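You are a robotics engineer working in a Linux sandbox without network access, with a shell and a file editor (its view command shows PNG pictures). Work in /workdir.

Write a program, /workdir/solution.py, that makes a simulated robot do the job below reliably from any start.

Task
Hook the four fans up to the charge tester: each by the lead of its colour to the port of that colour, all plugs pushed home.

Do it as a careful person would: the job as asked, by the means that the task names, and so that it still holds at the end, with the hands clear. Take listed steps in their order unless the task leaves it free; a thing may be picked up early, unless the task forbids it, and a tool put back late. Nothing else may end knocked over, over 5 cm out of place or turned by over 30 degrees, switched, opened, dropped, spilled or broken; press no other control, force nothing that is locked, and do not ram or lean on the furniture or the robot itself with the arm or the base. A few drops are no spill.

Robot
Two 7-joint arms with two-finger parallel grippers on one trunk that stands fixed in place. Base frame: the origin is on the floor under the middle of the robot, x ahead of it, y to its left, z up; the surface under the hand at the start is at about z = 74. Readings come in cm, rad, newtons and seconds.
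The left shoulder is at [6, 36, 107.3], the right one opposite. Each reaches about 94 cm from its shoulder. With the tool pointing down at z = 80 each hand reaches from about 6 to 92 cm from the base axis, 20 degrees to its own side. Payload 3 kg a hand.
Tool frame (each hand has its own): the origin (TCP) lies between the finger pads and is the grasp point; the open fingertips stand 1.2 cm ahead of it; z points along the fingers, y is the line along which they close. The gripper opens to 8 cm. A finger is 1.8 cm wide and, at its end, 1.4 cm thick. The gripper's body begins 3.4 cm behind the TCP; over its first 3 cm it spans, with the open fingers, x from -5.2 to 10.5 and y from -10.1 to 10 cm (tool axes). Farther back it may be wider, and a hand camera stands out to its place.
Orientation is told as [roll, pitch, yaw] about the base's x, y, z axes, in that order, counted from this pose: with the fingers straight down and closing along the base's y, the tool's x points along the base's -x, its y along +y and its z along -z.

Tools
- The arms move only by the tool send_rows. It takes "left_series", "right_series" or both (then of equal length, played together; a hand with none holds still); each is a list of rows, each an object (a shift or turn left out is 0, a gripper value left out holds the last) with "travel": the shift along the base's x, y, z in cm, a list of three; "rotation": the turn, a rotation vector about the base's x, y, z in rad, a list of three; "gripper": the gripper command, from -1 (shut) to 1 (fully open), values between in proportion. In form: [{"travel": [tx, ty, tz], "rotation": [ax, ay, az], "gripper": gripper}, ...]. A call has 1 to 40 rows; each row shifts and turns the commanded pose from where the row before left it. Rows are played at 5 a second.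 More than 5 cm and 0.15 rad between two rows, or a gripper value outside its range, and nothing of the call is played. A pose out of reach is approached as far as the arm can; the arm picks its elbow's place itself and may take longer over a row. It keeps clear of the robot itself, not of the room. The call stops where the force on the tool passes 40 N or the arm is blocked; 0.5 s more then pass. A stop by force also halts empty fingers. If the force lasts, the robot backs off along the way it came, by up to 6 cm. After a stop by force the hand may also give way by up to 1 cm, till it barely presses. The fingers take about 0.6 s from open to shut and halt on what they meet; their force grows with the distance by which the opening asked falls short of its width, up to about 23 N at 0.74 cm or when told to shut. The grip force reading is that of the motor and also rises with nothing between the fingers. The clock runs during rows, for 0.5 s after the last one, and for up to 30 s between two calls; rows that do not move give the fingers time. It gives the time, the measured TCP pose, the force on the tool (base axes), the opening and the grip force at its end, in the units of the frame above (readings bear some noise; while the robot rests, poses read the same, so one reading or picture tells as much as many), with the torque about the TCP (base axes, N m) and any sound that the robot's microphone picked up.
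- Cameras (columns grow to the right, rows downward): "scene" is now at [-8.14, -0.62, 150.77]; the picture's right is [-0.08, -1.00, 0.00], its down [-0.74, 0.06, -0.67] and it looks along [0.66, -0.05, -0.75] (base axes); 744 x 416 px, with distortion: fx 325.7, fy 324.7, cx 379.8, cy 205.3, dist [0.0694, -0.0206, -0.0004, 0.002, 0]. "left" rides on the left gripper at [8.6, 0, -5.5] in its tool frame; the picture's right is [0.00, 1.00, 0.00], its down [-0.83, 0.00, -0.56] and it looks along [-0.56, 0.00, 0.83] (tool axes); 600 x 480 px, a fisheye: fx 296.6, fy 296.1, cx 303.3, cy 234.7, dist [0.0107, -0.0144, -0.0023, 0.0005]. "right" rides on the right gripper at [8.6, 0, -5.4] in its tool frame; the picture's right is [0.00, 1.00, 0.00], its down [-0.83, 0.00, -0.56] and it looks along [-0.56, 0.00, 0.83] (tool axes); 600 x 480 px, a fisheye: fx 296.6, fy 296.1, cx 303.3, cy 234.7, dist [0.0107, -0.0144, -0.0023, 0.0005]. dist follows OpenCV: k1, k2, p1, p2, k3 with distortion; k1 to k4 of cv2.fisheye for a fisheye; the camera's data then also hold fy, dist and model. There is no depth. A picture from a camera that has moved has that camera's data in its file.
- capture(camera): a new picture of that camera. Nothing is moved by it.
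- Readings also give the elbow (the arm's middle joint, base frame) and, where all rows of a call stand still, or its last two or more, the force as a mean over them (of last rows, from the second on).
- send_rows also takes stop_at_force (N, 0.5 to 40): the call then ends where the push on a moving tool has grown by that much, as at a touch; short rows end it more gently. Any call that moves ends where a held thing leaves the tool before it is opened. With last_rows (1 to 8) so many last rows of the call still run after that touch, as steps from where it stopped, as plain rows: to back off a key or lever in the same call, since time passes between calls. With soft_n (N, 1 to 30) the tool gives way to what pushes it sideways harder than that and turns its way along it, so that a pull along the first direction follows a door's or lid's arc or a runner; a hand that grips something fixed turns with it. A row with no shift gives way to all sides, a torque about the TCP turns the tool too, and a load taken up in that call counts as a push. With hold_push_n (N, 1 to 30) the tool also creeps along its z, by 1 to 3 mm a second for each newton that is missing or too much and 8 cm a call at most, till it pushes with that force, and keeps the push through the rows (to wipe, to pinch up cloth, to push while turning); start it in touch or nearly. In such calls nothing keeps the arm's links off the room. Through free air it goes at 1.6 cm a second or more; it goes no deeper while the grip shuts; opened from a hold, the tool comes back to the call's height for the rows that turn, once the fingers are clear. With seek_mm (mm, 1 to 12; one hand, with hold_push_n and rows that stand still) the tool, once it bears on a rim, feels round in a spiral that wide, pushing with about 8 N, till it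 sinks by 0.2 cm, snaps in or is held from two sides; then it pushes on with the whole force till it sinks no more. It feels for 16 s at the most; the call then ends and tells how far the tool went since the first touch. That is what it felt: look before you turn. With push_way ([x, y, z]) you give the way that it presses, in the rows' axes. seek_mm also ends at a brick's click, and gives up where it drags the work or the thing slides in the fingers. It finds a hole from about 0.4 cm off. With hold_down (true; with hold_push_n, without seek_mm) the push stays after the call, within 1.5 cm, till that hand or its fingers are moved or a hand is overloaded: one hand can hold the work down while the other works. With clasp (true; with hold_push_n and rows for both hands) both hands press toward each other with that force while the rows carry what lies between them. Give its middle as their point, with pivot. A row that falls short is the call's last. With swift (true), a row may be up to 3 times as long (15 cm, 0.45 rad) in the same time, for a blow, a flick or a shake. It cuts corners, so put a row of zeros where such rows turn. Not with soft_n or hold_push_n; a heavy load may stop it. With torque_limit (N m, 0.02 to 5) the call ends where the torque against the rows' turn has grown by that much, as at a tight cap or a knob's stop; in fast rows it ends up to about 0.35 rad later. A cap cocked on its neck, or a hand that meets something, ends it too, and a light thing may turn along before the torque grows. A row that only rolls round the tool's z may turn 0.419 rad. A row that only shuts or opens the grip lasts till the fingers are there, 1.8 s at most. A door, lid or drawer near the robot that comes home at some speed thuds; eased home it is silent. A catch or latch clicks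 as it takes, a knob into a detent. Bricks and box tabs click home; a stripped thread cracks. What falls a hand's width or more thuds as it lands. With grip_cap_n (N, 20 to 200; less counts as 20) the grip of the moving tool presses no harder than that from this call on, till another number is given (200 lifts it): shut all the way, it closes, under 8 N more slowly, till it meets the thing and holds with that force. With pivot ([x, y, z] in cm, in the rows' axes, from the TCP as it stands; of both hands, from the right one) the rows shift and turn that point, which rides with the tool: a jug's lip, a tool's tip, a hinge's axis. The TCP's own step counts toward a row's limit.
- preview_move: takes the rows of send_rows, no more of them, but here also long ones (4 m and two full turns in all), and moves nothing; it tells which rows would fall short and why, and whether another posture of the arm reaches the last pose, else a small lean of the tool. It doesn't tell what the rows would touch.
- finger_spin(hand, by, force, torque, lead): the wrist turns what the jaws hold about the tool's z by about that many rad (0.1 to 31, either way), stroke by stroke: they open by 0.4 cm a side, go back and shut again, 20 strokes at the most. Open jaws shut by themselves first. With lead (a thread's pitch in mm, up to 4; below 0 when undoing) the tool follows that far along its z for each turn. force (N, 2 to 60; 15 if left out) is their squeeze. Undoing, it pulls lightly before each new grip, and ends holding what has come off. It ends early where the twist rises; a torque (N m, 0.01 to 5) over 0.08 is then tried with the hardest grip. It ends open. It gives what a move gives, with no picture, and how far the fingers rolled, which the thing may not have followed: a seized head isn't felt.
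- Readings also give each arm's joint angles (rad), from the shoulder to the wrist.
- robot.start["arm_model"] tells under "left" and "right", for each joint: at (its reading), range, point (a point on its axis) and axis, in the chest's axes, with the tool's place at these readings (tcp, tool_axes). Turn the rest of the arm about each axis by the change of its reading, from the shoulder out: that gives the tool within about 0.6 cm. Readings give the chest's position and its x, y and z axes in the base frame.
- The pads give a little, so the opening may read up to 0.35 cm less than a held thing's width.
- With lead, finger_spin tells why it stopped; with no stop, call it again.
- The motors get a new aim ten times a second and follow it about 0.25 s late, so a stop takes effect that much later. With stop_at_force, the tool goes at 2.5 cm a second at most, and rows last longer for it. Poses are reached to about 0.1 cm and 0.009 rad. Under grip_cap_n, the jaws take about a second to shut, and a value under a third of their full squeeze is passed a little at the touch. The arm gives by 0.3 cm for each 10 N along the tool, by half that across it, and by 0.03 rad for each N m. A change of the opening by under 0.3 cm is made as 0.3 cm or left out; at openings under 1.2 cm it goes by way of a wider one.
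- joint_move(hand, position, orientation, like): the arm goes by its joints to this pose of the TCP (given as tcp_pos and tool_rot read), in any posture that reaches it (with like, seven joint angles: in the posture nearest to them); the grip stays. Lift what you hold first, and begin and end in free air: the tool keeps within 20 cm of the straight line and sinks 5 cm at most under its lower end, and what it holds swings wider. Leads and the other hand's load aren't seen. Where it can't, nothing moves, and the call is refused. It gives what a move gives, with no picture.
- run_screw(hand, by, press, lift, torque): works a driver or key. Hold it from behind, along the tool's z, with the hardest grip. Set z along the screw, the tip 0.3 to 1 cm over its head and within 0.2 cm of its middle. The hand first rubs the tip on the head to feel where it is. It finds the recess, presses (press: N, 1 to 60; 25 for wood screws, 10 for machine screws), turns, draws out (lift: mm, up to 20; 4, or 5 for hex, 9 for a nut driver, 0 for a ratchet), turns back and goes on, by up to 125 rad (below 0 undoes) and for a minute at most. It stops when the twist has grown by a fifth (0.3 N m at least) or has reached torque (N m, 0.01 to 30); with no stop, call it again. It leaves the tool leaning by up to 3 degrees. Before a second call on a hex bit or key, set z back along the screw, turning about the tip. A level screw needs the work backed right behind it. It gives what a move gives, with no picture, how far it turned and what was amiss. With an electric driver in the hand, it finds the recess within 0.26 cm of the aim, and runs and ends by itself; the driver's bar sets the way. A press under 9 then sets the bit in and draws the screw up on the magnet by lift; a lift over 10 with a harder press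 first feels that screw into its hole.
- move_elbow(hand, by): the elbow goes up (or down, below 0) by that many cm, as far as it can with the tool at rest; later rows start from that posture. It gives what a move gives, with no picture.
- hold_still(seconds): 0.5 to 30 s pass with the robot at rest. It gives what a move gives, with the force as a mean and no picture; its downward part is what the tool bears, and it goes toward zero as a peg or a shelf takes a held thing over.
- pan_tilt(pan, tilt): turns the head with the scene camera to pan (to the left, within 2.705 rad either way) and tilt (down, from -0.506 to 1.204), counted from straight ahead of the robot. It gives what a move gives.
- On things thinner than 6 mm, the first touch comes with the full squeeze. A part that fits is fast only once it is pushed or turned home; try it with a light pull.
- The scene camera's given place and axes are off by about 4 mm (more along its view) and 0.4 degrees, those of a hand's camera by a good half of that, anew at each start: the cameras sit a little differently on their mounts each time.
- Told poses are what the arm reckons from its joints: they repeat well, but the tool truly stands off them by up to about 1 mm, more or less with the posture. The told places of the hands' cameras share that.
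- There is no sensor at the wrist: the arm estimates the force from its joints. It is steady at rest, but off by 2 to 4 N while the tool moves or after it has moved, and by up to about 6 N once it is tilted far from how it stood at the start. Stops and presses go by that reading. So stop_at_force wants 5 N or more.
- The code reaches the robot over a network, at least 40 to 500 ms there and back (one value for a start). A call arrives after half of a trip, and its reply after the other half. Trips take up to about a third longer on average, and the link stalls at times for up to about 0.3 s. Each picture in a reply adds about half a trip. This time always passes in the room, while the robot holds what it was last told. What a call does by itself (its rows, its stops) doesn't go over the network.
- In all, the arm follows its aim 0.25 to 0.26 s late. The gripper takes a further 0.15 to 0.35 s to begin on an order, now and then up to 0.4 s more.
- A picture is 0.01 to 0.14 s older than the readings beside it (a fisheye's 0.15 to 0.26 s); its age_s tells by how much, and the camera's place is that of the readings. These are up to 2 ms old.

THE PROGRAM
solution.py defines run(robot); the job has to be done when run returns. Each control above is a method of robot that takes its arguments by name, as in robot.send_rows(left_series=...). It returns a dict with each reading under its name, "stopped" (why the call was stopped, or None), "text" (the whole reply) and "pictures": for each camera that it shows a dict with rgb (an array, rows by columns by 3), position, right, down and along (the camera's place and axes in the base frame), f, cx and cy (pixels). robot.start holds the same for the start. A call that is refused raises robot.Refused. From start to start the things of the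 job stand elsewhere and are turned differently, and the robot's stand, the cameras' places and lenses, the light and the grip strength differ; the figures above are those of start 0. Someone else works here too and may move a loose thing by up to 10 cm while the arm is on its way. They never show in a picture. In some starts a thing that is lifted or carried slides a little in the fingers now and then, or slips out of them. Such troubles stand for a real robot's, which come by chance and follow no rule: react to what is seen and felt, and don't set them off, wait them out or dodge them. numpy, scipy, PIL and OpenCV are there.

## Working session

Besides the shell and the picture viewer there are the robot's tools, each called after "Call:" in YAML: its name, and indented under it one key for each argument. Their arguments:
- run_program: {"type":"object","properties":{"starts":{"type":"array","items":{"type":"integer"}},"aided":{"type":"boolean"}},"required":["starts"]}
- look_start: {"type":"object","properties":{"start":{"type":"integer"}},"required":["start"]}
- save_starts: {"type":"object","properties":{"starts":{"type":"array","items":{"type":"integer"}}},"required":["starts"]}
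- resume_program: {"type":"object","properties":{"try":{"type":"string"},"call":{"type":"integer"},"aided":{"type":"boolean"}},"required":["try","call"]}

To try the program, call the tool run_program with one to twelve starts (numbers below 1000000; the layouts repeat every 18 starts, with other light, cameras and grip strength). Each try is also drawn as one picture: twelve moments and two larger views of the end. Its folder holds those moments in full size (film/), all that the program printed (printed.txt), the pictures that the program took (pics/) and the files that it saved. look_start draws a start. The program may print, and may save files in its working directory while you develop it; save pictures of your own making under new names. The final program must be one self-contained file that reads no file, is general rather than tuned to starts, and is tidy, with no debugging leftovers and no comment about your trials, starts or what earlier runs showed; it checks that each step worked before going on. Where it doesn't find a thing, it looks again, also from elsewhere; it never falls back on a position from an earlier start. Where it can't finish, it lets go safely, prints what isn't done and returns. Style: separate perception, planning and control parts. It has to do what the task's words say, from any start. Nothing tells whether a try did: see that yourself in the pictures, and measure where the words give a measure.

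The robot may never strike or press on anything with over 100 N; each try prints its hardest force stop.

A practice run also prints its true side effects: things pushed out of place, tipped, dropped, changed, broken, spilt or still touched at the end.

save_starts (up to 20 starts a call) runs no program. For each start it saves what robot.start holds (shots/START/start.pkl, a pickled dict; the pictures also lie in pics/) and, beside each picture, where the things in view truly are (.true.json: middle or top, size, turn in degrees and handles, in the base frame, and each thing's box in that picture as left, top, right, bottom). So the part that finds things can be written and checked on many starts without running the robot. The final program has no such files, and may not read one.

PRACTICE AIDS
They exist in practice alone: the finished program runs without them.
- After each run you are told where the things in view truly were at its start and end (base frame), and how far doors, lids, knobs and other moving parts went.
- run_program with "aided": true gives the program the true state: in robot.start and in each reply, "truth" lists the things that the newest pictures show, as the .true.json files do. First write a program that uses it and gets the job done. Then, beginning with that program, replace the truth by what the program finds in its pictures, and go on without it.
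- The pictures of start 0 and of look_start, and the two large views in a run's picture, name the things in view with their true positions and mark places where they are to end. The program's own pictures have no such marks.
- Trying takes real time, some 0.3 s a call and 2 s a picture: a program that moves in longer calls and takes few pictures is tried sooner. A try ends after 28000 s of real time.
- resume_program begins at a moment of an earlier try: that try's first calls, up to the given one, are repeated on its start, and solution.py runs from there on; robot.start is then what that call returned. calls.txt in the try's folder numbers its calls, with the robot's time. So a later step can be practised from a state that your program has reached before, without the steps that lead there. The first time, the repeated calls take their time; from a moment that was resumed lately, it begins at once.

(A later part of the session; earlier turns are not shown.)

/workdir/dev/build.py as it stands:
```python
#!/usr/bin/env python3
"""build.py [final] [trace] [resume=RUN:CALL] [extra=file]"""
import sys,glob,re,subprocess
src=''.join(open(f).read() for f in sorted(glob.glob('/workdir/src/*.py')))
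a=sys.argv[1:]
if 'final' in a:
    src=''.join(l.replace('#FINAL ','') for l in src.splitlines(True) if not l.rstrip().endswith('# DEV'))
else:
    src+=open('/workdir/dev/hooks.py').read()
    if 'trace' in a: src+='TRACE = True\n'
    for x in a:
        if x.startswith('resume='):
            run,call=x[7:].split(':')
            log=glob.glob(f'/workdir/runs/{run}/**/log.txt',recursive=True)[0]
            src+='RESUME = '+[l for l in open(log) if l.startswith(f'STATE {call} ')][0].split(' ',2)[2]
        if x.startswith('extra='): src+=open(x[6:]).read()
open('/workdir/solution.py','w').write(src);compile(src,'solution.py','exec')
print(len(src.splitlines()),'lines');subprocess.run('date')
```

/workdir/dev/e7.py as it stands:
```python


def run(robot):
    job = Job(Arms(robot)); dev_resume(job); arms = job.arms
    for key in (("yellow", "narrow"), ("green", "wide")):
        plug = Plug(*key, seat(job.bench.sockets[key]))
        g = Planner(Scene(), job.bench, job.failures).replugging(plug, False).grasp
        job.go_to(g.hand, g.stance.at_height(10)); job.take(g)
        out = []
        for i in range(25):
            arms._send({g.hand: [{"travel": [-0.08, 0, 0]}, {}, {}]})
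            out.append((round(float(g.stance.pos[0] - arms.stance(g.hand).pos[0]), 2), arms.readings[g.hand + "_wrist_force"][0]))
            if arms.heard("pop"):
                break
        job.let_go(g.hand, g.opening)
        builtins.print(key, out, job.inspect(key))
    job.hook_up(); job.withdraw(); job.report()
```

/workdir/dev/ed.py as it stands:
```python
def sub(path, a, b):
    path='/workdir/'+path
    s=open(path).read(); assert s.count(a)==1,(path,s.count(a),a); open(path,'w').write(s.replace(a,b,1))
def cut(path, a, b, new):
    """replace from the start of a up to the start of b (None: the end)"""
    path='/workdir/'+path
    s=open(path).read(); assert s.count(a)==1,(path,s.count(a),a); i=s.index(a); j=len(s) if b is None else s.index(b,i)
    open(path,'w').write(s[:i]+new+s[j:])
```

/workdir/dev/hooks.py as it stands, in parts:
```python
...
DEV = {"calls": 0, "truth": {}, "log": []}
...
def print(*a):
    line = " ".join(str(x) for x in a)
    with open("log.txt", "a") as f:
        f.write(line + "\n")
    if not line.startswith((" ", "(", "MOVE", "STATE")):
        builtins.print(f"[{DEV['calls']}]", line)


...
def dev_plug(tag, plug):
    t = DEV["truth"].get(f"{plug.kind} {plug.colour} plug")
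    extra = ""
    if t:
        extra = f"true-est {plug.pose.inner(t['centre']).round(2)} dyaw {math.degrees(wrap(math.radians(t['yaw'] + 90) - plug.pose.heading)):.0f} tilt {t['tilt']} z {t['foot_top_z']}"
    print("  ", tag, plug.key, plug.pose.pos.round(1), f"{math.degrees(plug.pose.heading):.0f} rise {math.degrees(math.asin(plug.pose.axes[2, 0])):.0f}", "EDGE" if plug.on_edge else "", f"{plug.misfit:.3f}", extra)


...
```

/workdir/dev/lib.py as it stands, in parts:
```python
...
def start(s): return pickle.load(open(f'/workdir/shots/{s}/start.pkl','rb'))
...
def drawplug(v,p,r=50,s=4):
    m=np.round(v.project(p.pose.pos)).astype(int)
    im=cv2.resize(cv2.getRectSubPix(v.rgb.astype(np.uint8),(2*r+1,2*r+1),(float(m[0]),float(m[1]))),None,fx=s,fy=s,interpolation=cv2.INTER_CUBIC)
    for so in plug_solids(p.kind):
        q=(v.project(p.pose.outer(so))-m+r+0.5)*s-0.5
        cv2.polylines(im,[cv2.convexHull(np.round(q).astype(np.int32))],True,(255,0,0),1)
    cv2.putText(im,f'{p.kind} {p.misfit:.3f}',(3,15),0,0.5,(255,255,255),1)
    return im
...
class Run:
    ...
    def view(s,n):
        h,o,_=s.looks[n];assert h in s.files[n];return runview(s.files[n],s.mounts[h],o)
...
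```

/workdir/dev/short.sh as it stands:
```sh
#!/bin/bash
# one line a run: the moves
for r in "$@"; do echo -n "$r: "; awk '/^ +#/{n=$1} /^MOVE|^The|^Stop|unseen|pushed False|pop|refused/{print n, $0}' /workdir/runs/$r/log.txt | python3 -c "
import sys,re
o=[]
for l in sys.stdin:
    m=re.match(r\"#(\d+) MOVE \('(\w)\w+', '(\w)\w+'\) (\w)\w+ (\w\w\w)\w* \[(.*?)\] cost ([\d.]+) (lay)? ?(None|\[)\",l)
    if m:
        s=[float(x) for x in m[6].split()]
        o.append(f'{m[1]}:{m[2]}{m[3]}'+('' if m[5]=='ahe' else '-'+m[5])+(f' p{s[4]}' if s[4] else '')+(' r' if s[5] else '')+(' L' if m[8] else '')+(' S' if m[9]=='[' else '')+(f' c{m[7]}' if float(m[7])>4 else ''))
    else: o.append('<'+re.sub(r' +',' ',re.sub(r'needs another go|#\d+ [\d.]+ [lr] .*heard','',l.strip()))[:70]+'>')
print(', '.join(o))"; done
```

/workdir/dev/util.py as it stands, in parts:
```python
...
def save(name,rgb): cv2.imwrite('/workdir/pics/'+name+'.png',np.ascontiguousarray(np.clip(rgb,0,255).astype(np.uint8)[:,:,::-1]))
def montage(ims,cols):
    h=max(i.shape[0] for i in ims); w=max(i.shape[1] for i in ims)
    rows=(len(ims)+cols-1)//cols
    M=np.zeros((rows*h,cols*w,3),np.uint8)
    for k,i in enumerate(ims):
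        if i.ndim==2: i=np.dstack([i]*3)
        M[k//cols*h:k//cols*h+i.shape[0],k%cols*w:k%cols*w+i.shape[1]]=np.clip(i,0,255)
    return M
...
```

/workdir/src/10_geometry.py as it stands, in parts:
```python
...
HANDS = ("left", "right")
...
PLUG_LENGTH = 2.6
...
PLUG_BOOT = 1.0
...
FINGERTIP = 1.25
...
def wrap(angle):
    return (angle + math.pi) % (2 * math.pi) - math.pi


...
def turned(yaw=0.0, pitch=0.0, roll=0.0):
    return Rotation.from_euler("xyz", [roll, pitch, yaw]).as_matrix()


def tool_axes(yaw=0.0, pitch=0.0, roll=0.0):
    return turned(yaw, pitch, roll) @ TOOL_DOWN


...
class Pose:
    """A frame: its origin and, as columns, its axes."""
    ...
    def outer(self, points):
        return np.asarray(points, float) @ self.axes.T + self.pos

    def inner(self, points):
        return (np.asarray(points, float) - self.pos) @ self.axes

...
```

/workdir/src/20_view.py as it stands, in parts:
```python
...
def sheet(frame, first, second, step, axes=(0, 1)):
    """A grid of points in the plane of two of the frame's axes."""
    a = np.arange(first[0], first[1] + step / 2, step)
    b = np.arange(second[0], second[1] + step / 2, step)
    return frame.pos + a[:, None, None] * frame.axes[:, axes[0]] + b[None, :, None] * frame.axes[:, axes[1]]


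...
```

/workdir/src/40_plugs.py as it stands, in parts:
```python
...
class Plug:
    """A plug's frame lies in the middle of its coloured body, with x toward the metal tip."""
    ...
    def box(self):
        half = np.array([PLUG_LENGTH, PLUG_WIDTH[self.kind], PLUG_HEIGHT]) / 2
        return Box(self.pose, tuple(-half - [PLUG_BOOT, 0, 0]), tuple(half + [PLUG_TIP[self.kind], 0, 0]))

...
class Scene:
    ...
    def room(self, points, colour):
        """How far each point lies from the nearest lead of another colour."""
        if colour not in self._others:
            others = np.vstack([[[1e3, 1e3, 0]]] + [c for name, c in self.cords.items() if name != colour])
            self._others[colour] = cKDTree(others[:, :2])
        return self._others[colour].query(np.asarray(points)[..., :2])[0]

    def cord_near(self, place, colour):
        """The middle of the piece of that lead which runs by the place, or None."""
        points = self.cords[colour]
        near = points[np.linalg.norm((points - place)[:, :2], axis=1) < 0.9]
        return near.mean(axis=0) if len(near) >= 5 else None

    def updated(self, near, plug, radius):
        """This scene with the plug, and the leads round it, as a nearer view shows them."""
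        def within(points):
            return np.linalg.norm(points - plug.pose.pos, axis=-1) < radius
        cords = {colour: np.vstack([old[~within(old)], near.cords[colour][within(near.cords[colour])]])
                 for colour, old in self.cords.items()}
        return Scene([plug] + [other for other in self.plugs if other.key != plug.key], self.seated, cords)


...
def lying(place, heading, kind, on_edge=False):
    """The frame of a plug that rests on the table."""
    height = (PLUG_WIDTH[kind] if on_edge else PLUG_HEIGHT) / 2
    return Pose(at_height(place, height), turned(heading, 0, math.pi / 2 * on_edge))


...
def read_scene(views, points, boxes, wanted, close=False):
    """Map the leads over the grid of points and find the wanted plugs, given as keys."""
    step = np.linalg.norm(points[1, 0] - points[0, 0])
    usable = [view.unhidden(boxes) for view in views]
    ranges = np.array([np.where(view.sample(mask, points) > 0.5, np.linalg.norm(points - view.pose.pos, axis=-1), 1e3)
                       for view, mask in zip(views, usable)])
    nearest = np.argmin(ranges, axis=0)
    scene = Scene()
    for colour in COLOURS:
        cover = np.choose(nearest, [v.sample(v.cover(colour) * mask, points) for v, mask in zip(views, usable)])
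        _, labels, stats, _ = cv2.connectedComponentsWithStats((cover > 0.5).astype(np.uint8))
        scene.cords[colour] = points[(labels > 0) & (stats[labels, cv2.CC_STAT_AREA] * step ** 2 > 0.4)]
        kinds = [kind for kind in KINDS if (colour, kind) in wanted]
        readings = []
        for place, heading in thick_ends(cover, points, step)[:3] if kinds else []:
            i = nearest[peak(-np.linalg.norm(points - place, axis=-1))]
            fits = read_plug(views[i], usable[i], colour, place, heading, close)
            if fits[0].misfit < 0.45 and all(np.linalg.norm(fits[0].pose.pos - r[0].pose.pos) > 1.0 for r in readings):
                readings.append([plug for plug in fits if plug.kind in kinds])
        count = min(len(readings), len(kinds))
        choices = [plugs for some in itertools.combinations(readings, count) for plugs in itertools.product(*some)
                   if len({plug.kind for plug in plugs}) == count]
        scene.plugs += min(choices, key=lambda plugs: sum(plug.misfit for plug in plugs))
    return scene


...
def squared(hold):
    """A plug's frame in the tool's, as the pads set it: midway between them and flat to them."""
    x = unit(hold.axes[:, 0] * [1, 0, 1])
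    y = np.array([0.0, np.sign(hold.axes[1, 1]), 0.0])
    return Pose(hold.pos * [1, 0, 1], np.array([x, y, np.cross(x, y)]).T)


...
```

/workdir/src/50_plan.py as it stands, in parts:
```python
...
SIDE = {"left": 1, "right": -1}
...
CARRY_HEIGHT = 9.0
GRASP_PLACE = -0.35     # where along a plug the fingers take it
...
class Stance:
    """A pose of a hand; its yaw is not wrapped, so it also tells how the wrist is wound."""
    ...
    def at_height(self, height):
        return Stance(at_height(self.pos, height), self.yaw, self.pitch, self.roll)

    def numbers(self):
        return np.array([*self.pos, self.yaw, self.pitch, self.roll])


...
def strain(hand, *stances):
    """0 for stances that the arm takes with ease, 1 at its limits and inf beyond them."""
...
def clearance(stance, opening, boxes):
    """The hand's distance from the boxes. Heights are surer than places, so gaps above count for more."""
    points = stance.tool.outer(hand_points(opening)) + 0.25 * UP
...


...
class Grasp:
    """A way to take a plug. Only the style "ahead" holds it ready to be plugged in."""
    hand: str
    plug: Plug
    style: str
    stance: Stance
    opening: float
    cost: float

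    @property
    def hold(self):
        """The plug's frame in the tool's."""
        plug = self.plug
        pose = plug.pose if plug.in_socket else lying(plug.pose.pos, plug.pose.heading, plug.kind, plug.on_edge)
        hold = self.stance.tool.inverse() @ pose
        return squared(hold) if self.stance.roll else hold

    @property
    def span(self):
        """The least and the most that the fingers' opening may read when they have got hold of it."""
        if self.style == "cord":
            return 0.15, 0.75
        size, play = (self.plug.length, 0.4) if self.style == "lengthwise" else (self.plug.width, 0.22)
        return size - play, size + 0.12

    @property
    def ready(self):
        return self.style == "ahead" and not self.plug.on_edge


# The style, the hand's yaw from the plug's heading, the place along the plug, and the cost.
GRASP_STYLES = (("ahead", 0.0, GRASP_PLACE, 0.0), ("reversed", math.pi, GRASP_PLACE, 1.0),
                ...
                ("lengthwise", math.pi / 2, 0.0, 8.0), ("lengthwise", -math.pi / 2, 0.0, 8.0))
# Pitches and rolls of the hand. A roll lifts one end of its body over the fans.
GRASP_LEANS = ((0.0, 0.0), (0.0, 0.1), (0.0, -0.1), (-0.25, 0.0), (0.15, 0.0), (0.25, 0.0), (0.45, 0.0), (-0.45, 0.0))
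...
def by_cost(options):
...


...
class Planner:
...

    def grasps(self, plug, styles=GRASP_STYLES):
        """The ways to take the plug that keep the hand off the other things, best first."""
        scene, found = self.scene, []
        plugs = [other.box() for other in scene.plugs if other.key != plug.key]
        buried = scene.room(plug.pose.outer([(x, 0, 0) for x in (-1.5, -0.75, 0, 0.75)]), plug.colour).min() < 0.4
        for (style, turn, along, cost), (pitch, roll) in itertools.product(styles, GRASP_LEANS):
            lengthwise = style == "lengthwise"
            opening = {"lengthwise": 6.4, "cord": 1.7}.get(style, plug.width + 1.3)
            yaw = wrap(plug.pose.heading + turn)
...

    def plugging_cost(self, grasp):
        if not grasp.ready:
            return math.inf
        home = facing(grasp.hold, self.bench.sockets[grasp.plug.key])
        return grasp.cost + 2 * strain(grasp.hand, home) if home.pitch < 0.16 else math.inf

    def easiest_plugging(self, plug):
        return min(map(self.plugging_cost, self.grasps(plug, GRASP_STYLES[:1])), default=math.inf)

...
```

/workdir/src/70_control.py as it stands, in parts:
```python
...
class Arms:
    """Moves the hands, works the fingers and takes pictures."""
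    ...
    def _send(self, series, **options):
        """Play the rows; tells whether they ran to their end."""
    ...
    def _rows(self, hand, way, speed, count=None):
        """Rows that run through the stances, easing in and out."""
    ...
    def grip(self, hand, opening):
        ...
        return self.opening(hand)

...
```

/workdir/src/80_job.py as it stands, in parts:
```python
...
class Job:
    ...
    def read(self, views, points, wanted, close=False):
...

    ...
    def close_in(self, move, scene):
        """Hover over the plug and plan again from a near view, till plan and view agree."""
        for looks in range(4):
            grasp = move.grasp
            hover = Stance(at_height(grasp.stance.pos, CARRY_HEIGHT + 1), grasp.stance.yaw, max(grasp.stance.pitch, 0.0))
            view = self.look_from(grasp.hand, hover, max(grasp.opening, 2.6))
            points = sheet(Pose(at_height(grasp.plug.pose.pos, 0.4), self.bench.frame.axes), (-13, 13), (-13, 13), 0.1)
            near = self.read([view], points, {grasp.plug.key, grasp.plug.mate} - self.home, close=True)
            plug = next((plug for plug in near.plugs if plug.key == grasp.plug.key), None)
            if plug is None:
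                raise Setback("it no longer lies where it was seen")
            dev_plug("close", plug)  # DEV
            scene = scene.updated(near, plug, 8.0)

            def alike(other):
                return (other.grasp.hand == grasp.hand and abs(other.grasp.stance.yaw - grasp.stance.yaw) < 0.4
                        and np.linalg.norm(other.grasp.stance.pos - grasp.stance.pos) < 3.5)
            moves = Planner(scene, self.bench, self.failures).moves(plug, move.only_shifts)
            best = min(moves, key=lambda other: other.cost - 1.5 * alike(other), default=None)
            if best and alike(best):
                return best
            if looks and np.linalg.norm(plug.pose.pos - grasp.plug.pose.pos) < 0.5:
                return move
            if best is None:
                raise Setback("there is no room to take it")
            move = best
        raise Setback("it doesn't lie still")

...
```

View /workdir/pics/a.png

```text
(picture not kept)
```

```bash
cd /workdir/dev; tail -42 ../runs/019_start51/log.txt | grep -E "seen|options|look" | cut -c1-150; grep -hE "(seen|close) " ../runs/01[578]*/log.txt | python3 -c "
import sys,re
o=[]
for l in sys.stdin:
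    m=re.search(r'(seen|close).* ([\d.]+) true-est \[(.*?)\] dyaw (\S+)',l)
    if m and float(m[2])>0.04: o.append((m[1][0],float(m[2]),round(max(abs(float(x)) for x in m[3].split()),1)))
print(sorted(o))"; grep -h unseen ../runs/01[578]*/log.txt | sort | uniq -c; python3 - <<'E'
from lib import *
R=Run('019_start51');ns=sorted(R.looks)[-6:]
p=Plug('green','wide',lying(np.array([64.0,14.55,0]),math.radians(19),'wide'))
save('a',montage([drawplug(R.view(n),p,70,3) for n in ns if R.looks[n][0]=='left'],3))
E
```

```text
     #193 look left 3.0
     #195 look left 7.94
     #196 look right 7.98
   seen ('green', 'wide') [64.4 14.3 74.5] 25 rise -0  0.016 true-est [-0.06  0.31  0.3 ] dyaw -6 tilt 79 z [73.8, 75.7]
   options []
     #198 look left 7.94
     #199 look right 7.98
   seen ('green', 'wide') [64.2 14.2 74.5] 27 rise 0  0.008 true-est [0.16 0.37 0.3 ] dyaw -8 tilt 79 z [73.8, 75.7]
   options []
     #201 look left 7.94
     #202 look right 7.98
   seen ('green', 'wide') [64.4 14.5 74.5] 24 rise -0  0.012 true-est [-0.15  0.23  0.3 ] dyaw -5 tilt 79 z [73.8, 75.7]
   options []
[('c', 0.142, 0.6), ('s', 0.041, 0.1), ('s', 0.041, 0.1), ('s', 0.042, 0.2), ('s', 0.047, 0.1), ('s', 0.057, 0.1), ('s', 0.057, 0.1), ('s', 0.069, 0.1), ('s', 0.074, 0.1), ('s', 0.075, 0.1), ('s', 0.079, 0.1), ('s', 0.264, 24.3), ('s', 0.316, 16.4), ('s', 0.319, 16.7), ('s', 0.321, 16.4), ('s', 0.325, 17.2), ('s', 0.359, 27.4)]
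```

View /workdir/pics/a.png

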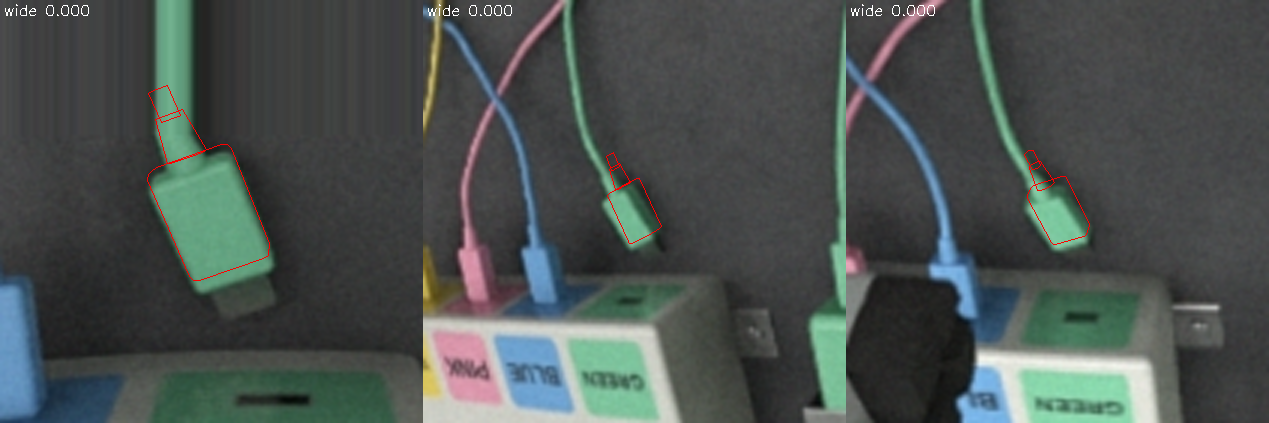

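```bash
cd /workdir/dev; python3 - <<'E'
from ed import *
Q='src/40_plugs.py'
cut(Q,'    def cord_near(self','    def updated(self','''    def follow(self, plug):
        """Frames along the plug's cord, 1.1 cm apart and headed toward the plug, as far as it shows."""
        points = self.cords[plug.colour]
        frames = [Pose(plug.pose.outer([-PLUG_LENGTH / 2 - PLUG_BOOT, 0, 0]), turned(plug.pose.heading))]
        while len(frames) < 13:
            x, y, _ = frames[-1].inner(points).T
            onward = (x < -0.6) & (x > -2.8) & (np.abs(y) < 0.3 - 0.35 * x)
            if onward.sum() < 5:
                break
            axes = turned(frames[-1].heading + math.atan(y[onward].mean() / x[onward].mean()))
            frames.append(Pose(frames[-1].pos - 1.1 * axes[:, 0], axes))
        return frames[1:]

''')
sub(Q,'fits[0].misfit < 0.45','fits[0].misfit < 0.2')
P='src/50_plan.py'
cut(P,'# The style, the hand\'s yaw','# Pitches and rolls','')
sub(P,'''        return squared(hold) if self.stance.roll else hold
''','''        return hold if plug.on_edge or self.style in ("cord", "lengthwise") else squared(hold)
''')
sub(P,'''    """A way to take a plug. Only the style "ahead" holds it ready to be plugged in."""''',
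'''    """A way to take a plug: "ahead" (ready to be plugged in), "reversed", "lengthwise" or by its "cord"."""''')
cut(P,'    def grasps(self, plug','    def plugging_cost','''    def grasps(self, plug, ahead_only=False):
        """The ways to take the plug that keep the hand off the other things, best first."""
        body, heading = plug.pose.outer([GRASP_PLACE, 0, 0]), plug.pose.heading
        buried = 5.0 * (self.scene.room(plug.pose.outer([(x, 0, 0) for x in (-1.5, -0.75, 0, 0.75)]), plug.colour).min() < 0.4)
        ways = [("ahead", body, heading, buried)]
        if not ahead_only:
            ways += [("ahead", body, heading + skew, buried + 1.5) for skew in (-0.3, 0.3)]
            ways += [("reversed", body, heading + math.pi, buried + 1.0)]
            ways += [("lengthwise", plug.pose.pos, heading + side * math.pi / 2, buried + 8.0) for side in (-1, 1)]
            ways += [("cord", frame.pos, frame.heading + turn, 3.0 + 0.8 * i + 0.15 * turn)
                     for i, frame in enumerate(self.scene.follow(plug)[::2]) for turn in (0, math.pi)]
        return by_cost(grasp for way in ways for grasp in self.grasps_at(plug, *way))

    def grasps_at(self, plug, style, place, yaw, cost):
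        """The grasps at that place and yaw, in each lean that has room and with each hand and winding."""
        opening = {"lengthwise": 6.4, "cord": 2.0}.get(style, plug.width + 1.3)
        swept = sheet(Pose(place, turned(yaw)), (-0.9, 0.9), (-opening / 2 - 1.4, opening / 2 + 1.4), 0.3)
        crowded = self.scene.room(swept, plug.colour).min() < 0.25
        plugs = [other.box() for other in self.scene.plugs if other.key != plug.key]
        cost += 2.5 * crowded + 2.0 * self.failures[plug.key, style]
        for pitch, roll in GRASP_LEANS:
            if (style == "cord" and (crowded or pitch)) or (roll and (style == "lengthwise" or plug.on_edge)):
                continue
            height = {"cord": 0.05 + 2.0 * abs(roll), "lengthwise": 0.44}.get(
                style, (0.44 if crowded or roll else 0.08) + 0.5 * abs(pitch))
            stance = Stance(at_height(place, height) - FINGERTIP * tool_axes(yaw, pitch, roll)[:, 2], yaw, pitch, roll)
            if clearance(stance, opening, self.fixtures) < 0.35 or clearance(stance, opening, plugs) < 0.1:
                continue
            for hand, turns in itertools.product(HANDS, (-1, 0, 1)):
                wound = replace(stance, yaw=wrap(yaw) + 2 * math.pi * turns)
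                effort = 2.0 * strain(hand, wound, wound.at_height(CARRY_HEIGHT)) + max(0.0, -SIDE[hand] * place[1]) / 40
                yield Grasp(hand, plug, style, wound, opening, cost + effort + 3.0 * abs(pitch) + 8.0 * abs(roll))

''')
s=open('/workdir/'+P).read().replace('GRASP_STYLES[:1]','ahead_only=True');open('/workdir/'+P,'w').write(s)
J='src/80_job.py'
sub(J,'''            dev_plug("close", plug)  # DEV
''','''            dev_plug("close", plug)  # DEV
            if plug.misfit > grasp.plug.misfit + 0.07 and np.linalg.norm(plug.pose.pos - grasp.plug.pose.pos) < 1.5:
                plug = grasp.plug
''')
E
cat > faults.py <<'E'


import random
_move, _rng = Arms.move, random.Random()


def _faulty(self, hand, *way, **kw):
    held = 0.2 < self.opening(hand) < 1.9 and self.readings[hand + "_grasp_force"] > 15
    if not hasattr(self, "faults"):
        self.faults = 0; _rng.seed(str(self.readings["left_tcp_pos"]) + str(self.robot.start["pictures"]["left"]["f"]))
    if held and self.faults < 4 and _rng.random() < 0.13:
        rows = self._rows(hand, way, kw.get("speed", 20.0))
        self.faults += 1
        self._send({hand: rows[:min(40, _rng.randint(1, len(rows)))]}, **({"stop_at_force": kw["touch"]} if kw.get("touch") else {}))
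        print("MOVE FAULT", self.stance(hand).numbers().round(1))
        self.grip(hand, self.opening(hand) + 1.0); self.grip(hand, 0.0)
        if self.opening(hand) < 0.8:
            return False
    return _move(self, hand, *way, **kw)


Arms.move = _faulty
E
python3 t_plan.py | paste - - | cut -c1-200 | head -18; python3 build.py resume=018_start51:159 extra=e7.py
```

```text
0 3.8 pn[-16 -38] r ahe -1.9 0.0 c9.2 ->[-20 -51]|LAY bw[-16 -31] r ahe -1.5 0.0 c3.7	      first pink narrow shift
1 4.3 gw[-30  33] r ahe 1.6 0.0 c3.8 ->[-24  34]	      first green wide shift
2 4.1 LAY pw[-14  30] l ahe 1.6 0.0 c1.9 ->[-22  -9]	      first yellow wide 
3 10.2 gw[-29  27] r ahe 1.8 0.0 c4.5 ->[-22  28]	      first green wide shift
4 2.7 LAY pw[-1 12] l ahe 1.7 0.15 c5.8	      first yellow wide 
5 3.0 	      first yellow wide 
6 6.8 LAY pw[-14  32] l ahe 1.6 0.0 c2.2 ->[-24 -10]|LAY gw[-18  14] l ahe 1.6 -0.25 c4.6	      first yellow wide 
7 8.5 LAY pw[-13  29] l ahe 1.5 0.0 c1.8 ->[-24 -10]	      first yellow wide 
8 10.7 gw[-22  16] r ahe 2.1 0.0 c4.0 ->[-20  30]	      first green wide shift
9 2.5 yw[ -7 -26] r cor -1.4 0.0 c6.0 ->[-12 -33]|bn[-18  24] r ahe 1.7 0.0 c9.4 ->[-20  37]	      first yellow wide shift
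10 3.6 pw[-16  31] l cor 1.6 0.0 c9.4 ->[-20  31]|yw[-13 -21] r cor -1.6 0.0 c8.4 ->[-14 -24]	      first yellow wide shift
11 3.9 LAY pw[-17  24] l ahe 1.8 0.0 c4.3|LAY yw[ -5 -13] r ahe -1.7 0.0 c4.9	      first blue wide 
12 2.5 	      first pink wide 
13 3.3 	      first pink wide 
14 4.4 LAY pw[-12  33] l ahe 1.3 0.0 c2.0 ->[-14  -5]	      first yellow wide 
15 6.6 LAY yw[ -7 -19] r ahe -1.7 0.0 c3.7	      first pink wide 
16 9.4 pw[-2 33] l cor 1.5 0.0 c7.3 ->[-10  36]|gw[-26  13] r ahe 1.7 0.0 c2.9 ->[-18  26]	      first green wide shift
17 3.5 	      first pink wide 
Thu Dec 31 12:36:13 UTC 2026
1632 lines
```

Call:
resume_program:
  try: "018_start51"
  call: 159
  aided: true

```text
start 51: the program ran to its end; ended at 648 s after 122 calls; force stops 0; side effects: none; picture: runs/020_start51/film.png
truly, at the start (base frame, cm): pink lead middle [52.9, 7.4, 74.2]; wide pink plug middle [50.9, 32.9, 74.5], turned 5.0 degrees; narrow pink plug middle [54.9, -18.0, 74.5], turned -175.0 degrees; green lead middle [45.1, 15.9, 74.2]; wide green plug middle [40.2, 41.0, 74.5], turned 11.0 degrees; narrow green plug middle [49.9, -9.1, 74.5], turned -169.0 degrees; yellow lead middle [62.6, 14.7, 74.2]; wide yellow plug middle [60.0, -10.8, 74.5], turned 174.0 degrees; narrow yellow plug middle [65.1, 40.0, 74.5], turned -6.0 degrees; blue lead middle [59.6, -0.2, 74.2]; wide blue plug middle [57.5, -25.7, 74.5], turned 175.0 degrees; narrow blue plug middle [61.7, 25.2, 74.5], turned -5.0 degrees
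truly, at the end (base frame, cm): pink lead middle [55.8, 22.2, 75.3]; wide pink plug middle [65.9, 5.4, 77.6], turned -91.0 degrees; narrow pink plug middle [65.8, 39.5, 77.6], turned -90.0 degrees; green lead middle [53.0, 23.5, 75.5]; wide green plug middle [65.9, 15.8, 77.6], turned -90.0 degrees; narrow green plug middle [65.8, 27.5, 77.6], turned -91.0 degrees; yellow lead middle [53.1, -4.7, 75.6]; wide yellow plug middle [65.8, 0.2, 77.6], turned -91.0 degrees; narrow yellow plug middle [65.7, -11.5, 77.7], turned -90.0 degrees; blue lead middle [55.7, -6.6, 75.6]; wide blue plug middle [65.9, 10.6, 77.6], turned -90.0 degrees; narrow blue plug middle [65.8, -23.5, 77.6], turned -90.0 degrees; scrap tray middle [62.3, -89.0, 75.5], turned -90.0 degrees
('yellow', 'narrow') [(0.03, 2.5), (0.03, 5.4), (0.03, 5.3), (0.07, 7.3), (0.14, 8.1), (0.21, 9.3), (0.28, 9.4), (0.63, 0.7)] 0.6871957972133339
('green', 'wide') [(0.02, 0.6), (0.02, 3.7), (0.03, 6.3), (0.03, 9.9), (0.03, 12.6), (0.03, 12.7), (0.04, 15.2), (0.3, 10.2), (0.35, 12.7), (0.35, 12.6), (0.35, 15.6), (0.95, 1.0)] inf
[244] All four fans are hooked up.
```

```bash
cd /workdir/dev; bash short.sh 020_start51; python3 build.py extra=faults.py
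```

```text
020_start51: <#171 : pop>, <#192 : pop>, 165:yn, 199:gw-cor r S c8.2, 215:gw
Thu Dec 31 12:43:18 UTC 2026
1636 lines
```

Call:
run_program:
  starts: [54,58,61,57,65,70]
  aided: true

```text
start 54: the program ran to its end; ended at 1047 s after 415 calls; force stops 0; side effects: none; picture: runs/021_start54/film.png
truly, at the start (base frame, cm): pink lead middle [57.3, -20.5, 74.3]; wide pink plug middle [63.2, 4.4, 74.6], turned -14.0 degrees; narrow pink plug middle [51.5, -45.3, 74.5], turned 164.0 degrees; green lead middle [42.8, -19.5, 74.2]; wide green plug middle [39.7, 5.9, 74.5], turned 7.0 degrees; narrow green plug middle [45.8, -44.8, 74.5], turned -173.0 degrees; yellow lead middle [61.2, 3.4, 74.2]; wide yellow plug middle [66.9, -21.5, 74.5], turned -167.0 degrees; narrow yellow plug middle [55.5, 28.2, 74.5], turned 13.0 degrees; blue lead middle [47.8, -13.0, 74.2]; wide blue plug middle [51.1, -38.4, 74.5], turned -175.0 degrees; narrow blue plug middle [44.1, 12.2, 74.5], turned 8.0 degrees
truly, at the end (base frame, cm): pink lead middle [55.8, 7.2, 75.5]; wide pink plug middle [65.9, -9.6, 77.6], turned -90.0 degrees; narrow pink plug middle [65.8, 24.5, 77.6], turned -90.0 degrees; green lead middle [52.9, 6.3, 75.5]; wide green plug middle [65.9, 0.8, 77.6], turned -90.0 degrees; narrow green plug middle [65.8, 12.5, 77.6], turned -90.0 degrees; yellow lead middle [60.7, 3.3, 74.2]; wide yellow plug middle [66.8, -21.5, 74.5], turned -162.0 degrees; narrow yellow plug middle [55.5, 28.2, 74.5], turned 13.0 degrees; blue lead middle [45.1, -28.7, 74.6]; wide blue plug middle [39.5, -4.4, 74.8], turned -36.0 degrees; narrow blue plug middle [57.7, -50.4, 74.6], turned -83.0 degrees
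[66] The wide blue plug needs another go: it slipped out of the fingers.
[85] The wide pink plug needs another go: it slipped out of the fingers.
[117] The narrow pink plug needs another go: it slipped out of the fingers.
[147] The wide blue plug needs another go: it slipped out of the fingers.
[216] The wide blue plug needs another go: it no longer lies where it was seen.
[414] Stopping: too many tries.
[415] Not done; plugs not home: wide yellow, narrow yellow, wide blue, narrow blue.

start 58: the program ran to its end; ended at 833 s after 328 calls; force stops 0; side effects: none; picture: runs/021_start58/film.png
truly, at the start (base frame, cm): pink lead middle [57.8, -14.4, 74.3]; wide pink plug middle [60.9, 11.0, 74.5], turned -7.0 degrees; narrow pink plug middle [54.7, -39.7, 74.5], turned 174.0 degrees; green lead middle [42.8, 7.4, 74.2]; wide green plug middle [40.1, 32.8, 74.5], turned 6.0 degrees; narrow green plug middle [45.6, -18.0, 74.5], turned -174.0 degrees; yellow lead middle [60.4, -0.5, 74.2]; wide yellow plug middle [62.6, -25.9, 74.5], turned -176.0 degrees; narrow yellow plug middle [59.1, 24.9, 74.5], turned 0.0 degrees; blue lead middle [52.6, -7.8, 74.3]; wide blue plug middle [58.4, -32.5, 74.6], turned -162.0 degrees; narrow blue plug middle [49.6, 17.5, 74.5], turned 13.0 degrees
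truly, at the end (base frame, cm): pink lead middle [50.9, 12.1, 75.6]; wide pink plug middle [60.9, -4.6, 77.6], turned -91.0 degrees; narrow pink plug middle [60.8, 29.4, 77.6], turned -89.0 degrees; green lead middle [48.0, 12.5, 75.2]; wide green plug middle [60.9, 5.8, 77.6], turned -90.0 degrees; narrow green plug middle [60.8, 17.5, 77.6], turned -90.0 degrees; yellow lead middle [47.1, -10.8, 74.5]; wide yellow plug middle [47.0, -36.1, 74.7], turned -174.0 degrees; narrow yellow plug middle [50.9, 14.2, 74.7], turned -13.0 degrees; blue lead middle [36.0, -45.0, 74.6]; wide blue plug middle [43.5, -27.6, 74.8], turned -103.0 degrees; narrow blue plug middle [47.4, -46.7, 74.6], turned 123.0 degrees
[28] The wide yellow plug needs another go: it no longer lies where it was seen.
[43] The wide green plug needs another go: it slipped out of the fingers.
[76] The narrow green plug needs another go: it slipped out of the fingers.
[110] The wide blue plug needs another go: it slipped out of the fingers.
[147] The wide blue plug needs another go: it no longer lies where it was seen.
[157] The wide blue plug needs another go: it no longer lies where it was seen.
[167] The wide blue plug needs another go: it no longer lies where it was seen.
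[175] The wide yellow plug needs another go: it no longer lies where it was seen.
[190] The wide pink plug needs another go: it slipped out of the fingers.
[233] The wide blue plug needs another go: it no longer lies where it was seen.
[241] The wide yellow plug needs another go: it no longer lies where it was seen.
[249] The wide blue plug needs another go: it no longer lies where it was seen.
[257] The narrow blue plug needs another go: it no longer lies where it was seen.
[265] The wide yellow plug needs another go: it no longer lies where it was seen.
[327] Stopping: too many tries.
[328] Not done; plugs not home: wide yellow, narrow yellow, wide blue, narrow blue.

start 61: the program ran to its end; ended at 1220 s after 374 calls; force stops 0; side effects: none; picture: runs/021_start61/film.png
truly, at the start (base frame, cm): pink lead middle [66.5, -8.2, 74.3]; wide pink plug middle [64.4, 17.0, 74.5], turned -3.0 degrees; narrow pink plug middle [75.5, -31.2, 74.5], turned -148.0 degrees; green lead middle [62.3, -17.2, 74.2]; wide green plug middle [60.3, 8.2, 74.5], turned 3.0 degrees; narrow green plug middle [60.6, -42.2, 74.5], turned 163.0 degrees; yellow lead middle [73.8, -11.0, 74.2]; wide yellow plug middle [68.3, -36.0, 74.5], turned 168.0 degrees; narrow yellow plug middle [79.6, 13.9, 74.5], turned -18.0 degrees; blue lead middle [61.0, -25.3, 74.3]; wide blue plug middle [66.5, -50.3, 74.5], turned -172.0 degrees; narrow blue plug middle [57.2, -0.2, 74.5], turned 6.0 degrees
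truly, at the end (base frame, cm): pink lead middle [67.8, -9.1, 74.2]; wide pink plug middle [64.4, 16.1, 74.5], turned 7.0 degrees; narrow pink plug middle [75.5, -32.8, 74.5], turned -150.0 degrees; green lead middle [61.2, -17.3, 74.2]; wide green plug middle [60.2, 8.3, 74.5], turned 4.0 degrees; narrow green plug middle [60.5, -42.8, 74.5], turned 173.0 degrees; yellow lead middle [60.7, -35.3, 74.9]; wide yellow plug middle [75.9, -19.8, 77.6], turned -90.0 degrees; narrow yellow plug middle [60.7, -58.0, 74.7], turned -168.0 degrees; blue lead middle [60.6, -25.4, 74.3]; wide blue plug middle [66.3, -50.3, 74.5], turned -162.0 degrees; narrow blue plug middle [57.2, -0.2, 74.5], turned 6.0 degrees
[56] The narrow yellow plug needs another go: it slipped out of the fingers.
[70] The narrow yellow plug needs another go: the hand was held up on its way.
[99] The narrow yellow plug needs another go: it slipped out of the fingers.
[110] The narrow yellow plug needs another go: the fingers closed to 1.47 cm.
[121] The narrow yellow plug needs another go: the fingers closed to 1.47 cm.
[132] The narrow yellow plug needs another go: the fingers closed to 1.47 cm.
[143] The narrow yellow plug needs another go: the fingers closed to 1.47 cm.
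[154] The narrow yellow plug needs another go: the fingers closed to 1.47 cm.
[165] The narrow yellow plug needs another go: the fingers closed to 1.47 cm.
[176] The narrow yellow plug needs another go: the fingers closed to 1.47 cm.
[187] The narrow yellow plug needs another go: the fingers closed to 1.44 cm.
[198] The narrow yellow plug needs another go: the fingers closed to 1.44 cm.
[209] The narrow yellow plug needs another go: the fingers closed to 1.47 cm.
[220] The narrow yellow plug needs another go: the fingers closed to 1.47 cm.
[231] The narrow yellow plug needs another go: the fingers closed to 1.47 cm.
[242] The narrow yellow plug needs another go: the fingers closed to 1.47 cm.
[253] The narrow yellow plug needs another go: the fingers closed to 1.44 cm.
[330] The wide yellow plug needs another go: it slipped out of the fingers.
[373] Stopping: too many tries.
[374] Not done; plugs not home: wide pink, narrow pink, narrow yellow, wide green, narrow green, wide blue, narrow blue.

start 57: the program ran to its end; ended at 651 s after 250 calls; force stops 0; side effects: none; picture: runs/021_start57/film.png
truly, at the start (base frame, cm): pink lead middle [46.8, -0.8, 74.2]; wide pink plug middle [41.9, 24.2, 74.5], turned 11.0 degrees; narrow pink plug middle [52.2, -25.6, 74.5], turned -169.0 degrees; green lead middle [33.4, -4.7, 74.2]; wide green plug middle [27.8, 20.2, 74.5], turned 14.0 degrees; narrow green plug middle [35.3, -29.7, 74.5], turned 173.0 degrees; yellow lead middle [50.9, -10.3, 74.3]; wide yellow plug middle [48.3, -35.6, 74.5], turned -176.0 degrees; narrow yellow plug middle [53.2, 14.8, 74.5], turned 0.0 degrees; blue lead middle [42.1, -11.9, 74.2]; wide blue plug middle [40.1, -37.4, 74.5], turned 175.0 degrees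; narrow blue plug middle [42.5, 13.6, 74.5], turned 3.0 degrees
truly, at the end (base frame, cm): pink lead middle [45.6, 7.3, 75.9]; wide pink plug middle [55.9, -9.5, 77.6], turned -91.0 degrees; narrow pink plug middle [55.8, 24.5, 77.6], turned -90.0 degrees; green lead middle [43.0, 7.3, 75.3]; wide green plug middle [55.9, 0.8, 77.6], turned -90.0 degrees; narrow green plug middle [55.8, 12.5, 77.6], turned -90.0 degrees; yellow lead middle [43.5, -22.0, 75.3]; wide yellow plug middle [55.9, -14.8, 77.6], turned -91.0 degrees; narrow yellow plug middle [55.8, -26.5, 77.6], turned -90.0 degrees; blue lead middle [45.5, -21.2, 75.7]; wide blue plug middle [55.9, -4.4, 77.6], turned -90.0 degrees; narrow blue plug middle [55.7, -38.4, 77.6], turned -93.0 degrees
[34] The wide green plug needs another go: it slipped out of the fingers.
[159] The narrow green plug needs another go: it slipped out of the fingers.
[176] The narrow green plug needs another go: it slipped out of the fingers.
[250] All four fans are hooked up.

start 65: the program ran to its end; ended at 536 s after 225 calls; force stops 0; side effects: none; picture: runs/021_start65/film.png
truly, at the start (base frame, cm): pink lead middle [56.2, -2.6, 74.2]; wide pink plug middle [50.2, 22.3, 74.5], turned 14.0 degrees; narrow pink plug middle [62.1, -27.4, 74.5], turned -167.0 degrees; green lead middle [41.3, 10.2, 74.2]; wide green plug middle [38.2, 35.7, 74.5], turned 7.0 degrees; narrow green plug middle [44.4, -15.0, 74.5], turned -173.0 degrees; yellow lead middle [57.8, 10.2, 74.2]; wide yellow plug middle [62.1, -15.0, 74.5], turned -170.0 degrees; narrow yellow plug middle [53.5, 35.3, 74.5], turned 10.0 degrees; blue lead middle [49.3, 9.9, 74.2]; wide blue plug middle [49.2, -15.7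, 74.5], turned 180.0 degrees; narrow blue plug middle [49.5, 35.4, 74.5], turned 0.0 degrees
truly, at the end (base frame, cm): pink lead middle [55.8, 12.1, 75.4]; wide pink plug middle [65.9, -4.6, 77.6], turned -90.0 degrees; narrow pink plug middle [65.8, 29.5, 77.6], turned -89.0 degrees; green lead middle [52.8, 11.4, 75.5]; wide green plug middle [65.9, 5.8, 77.7], turned -90.0 degrees; narrow green plug middle [65.8, 17.5, 77.6], turned -90.0 degrees; yellow lead middle [53.0, -14.9, 75.3]; wide yellow plug middle [65.9, -9.8, 77.6], turned -90.0 degrees; narrow yellow plug middle [65.7, -21.5, 77.5], turned -90.0 degrees; blue lead middle [55.7, -16.5, 75.4]; wide blue plug middle [65.9, 0.6, 77.6], turned -90.0 degrees; narrow blue plug middle [65.8, -33.5, 77.6], turned -90.0 degrees
[74] The wide pink plug needs another go: it slipped out of the fingers.
[88] The wide pink plug needs another go: it slipped out of the fingers.
[118] The narrow pink plug needs another go: it slipped out of the fingers.
[225] All four fans are hooked up.

start 70: the program ran to its end; ended at 638 s after 249 calls; force stops 0; side effects: none; picture: runs/021_start70/film.png
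truly, at the start (base frame, cm): pink lead middle [60.1, -4.1, 74.2]; wide pink plug middle [60.8, 21.5, 74.5], turned -2.0 degrees; narrow pink plug middle [59.3, -29.6, 74.5], turned 178.0 degrees; green lead middle [39.0, -24.3, 74.2]; wide green plug middle [36.6, 1.2, 74.5], turned 5.0 degrees; narrow green plug middle [41.3, -49.7, 74.5], turned -175.0 degrees; yellow lead middle [53.9, -13.0, 74.2]; wide yellow plug middle [54.8, -38.6, 74.5], turned -178.0 degrees; narrow yellow plug middle [52.9, 12.5, 74.5], turned 2.0 degrees; blue lead middle [50.1, -19.4, 74.2]; wide blue plug middle [51.3, -45.0, 74.5], turned -177.0 degrees; narrow blue plug middle [49.0, 6.1, 74.5], turned 3.0 degrees
truly, at the end (base frame, cm): pink lead middle [50.8, 2.2, 75.4]; wide pink plug middle [60.9, -14.6, 77.6], turned -90.0 degrees; narrow pink plug middle [60.8, 19.5, 77.6], turned -90.0 degrees; green lead middle [47.9, 1.4, 75.5]; wide green plug middle [60.9, -4.2, 77.6], turned -89.0 degrees; narrow green plug middle [60.8, 7.6, 77.6], turned -92.0 degrees; yellow lead middle [48.8, -27.9, 75.3]; wide yellow plug middle [60.9, -19.7, 77.5], turned -91.0 degrees; narrow yellow plug middle [60.8, -31.5, 77.6], turned -89.0 degrees; blue lead middle [50.6, -26.3, 75.7]; wide blue plug middle [60.9, -9.4, 77.6], turned -90.0 degrees; narrow blue plug middle [60.8, -43.5, 77.6], turned -90.0 degrees
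[105] The wide blue plug needs another go: it slipped out of the fingers.
[122] The wide blue plug needs another go: it slipped out of the fingers.
[249] All four fans are hooked up.
```

```bash
cd /workdir; ls; ls dev dev/src; wc -l dev/src/*.py; cat dev/build.py
```

```text
__pycache__
dev
pics
runs
shots
solution.py
src
start0
dev:
base.py
brief.sh
build.py
build.sh
col.py
e1.py
e2.py
e3.py
e4.py
e5.py
e6.py
e7.py
ed.py
faults.py
hooks.py
layouts.pkl
lib.py
mot.py
pads.npy
part.sh
q.sh
short.sh
show.py
stats.py
t_bench.py
t_hold.py
t_lay.py
t_layouts.py
t_model.py
t_plan.py
t_plugs.py
util.py
#!/usr/bin/env python3
"""build.py [final] [trace] [resume=RUN:CALL] [extra=file]"""
import sys,glob,re,subprocess
src=''.join(open(f).read() for f in sorted(glob.glob('/workdir/src/*.py')))
a=sys.argv[1:]
if 'final' in a:
    src=''.join(l.replace('#FINAL ','') for l in src.splitlines(True) if not l.rstrip().endswith('# DEV'))
else:
    src+=open('/workdir/dev/hooks.py').read()
    if 'trace' in a: src+='TRACE = True\n'
    for x in a:
        if x.startswith('resume='):
            run,call=x[7:].split(':')
            log=glob.glob(f'/workdir/runs/{run}/**/log.txt',recursive=True)[0]
            src+='RESUME = '+[l for l in open(log) if l.startswith(f'STATE {call} ')][0].split(' ',2)[2]
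        if x.startswith('extra='): src+=open(x[6:]).read()
open('/workdir/solution.py','w').write(src);compile(src,'solution.py','exec')
print(len(src.splitlines()),'lines');subprocess.run('date')ls: cannot access 'dev/src': No such file or directory
wc: 'dev/src/*.py': No such file or directory
```

```bash
cd /workdir/dev; cat src/80_job.py
```

```text
cat: src/80_job.py: No such file or directory
```

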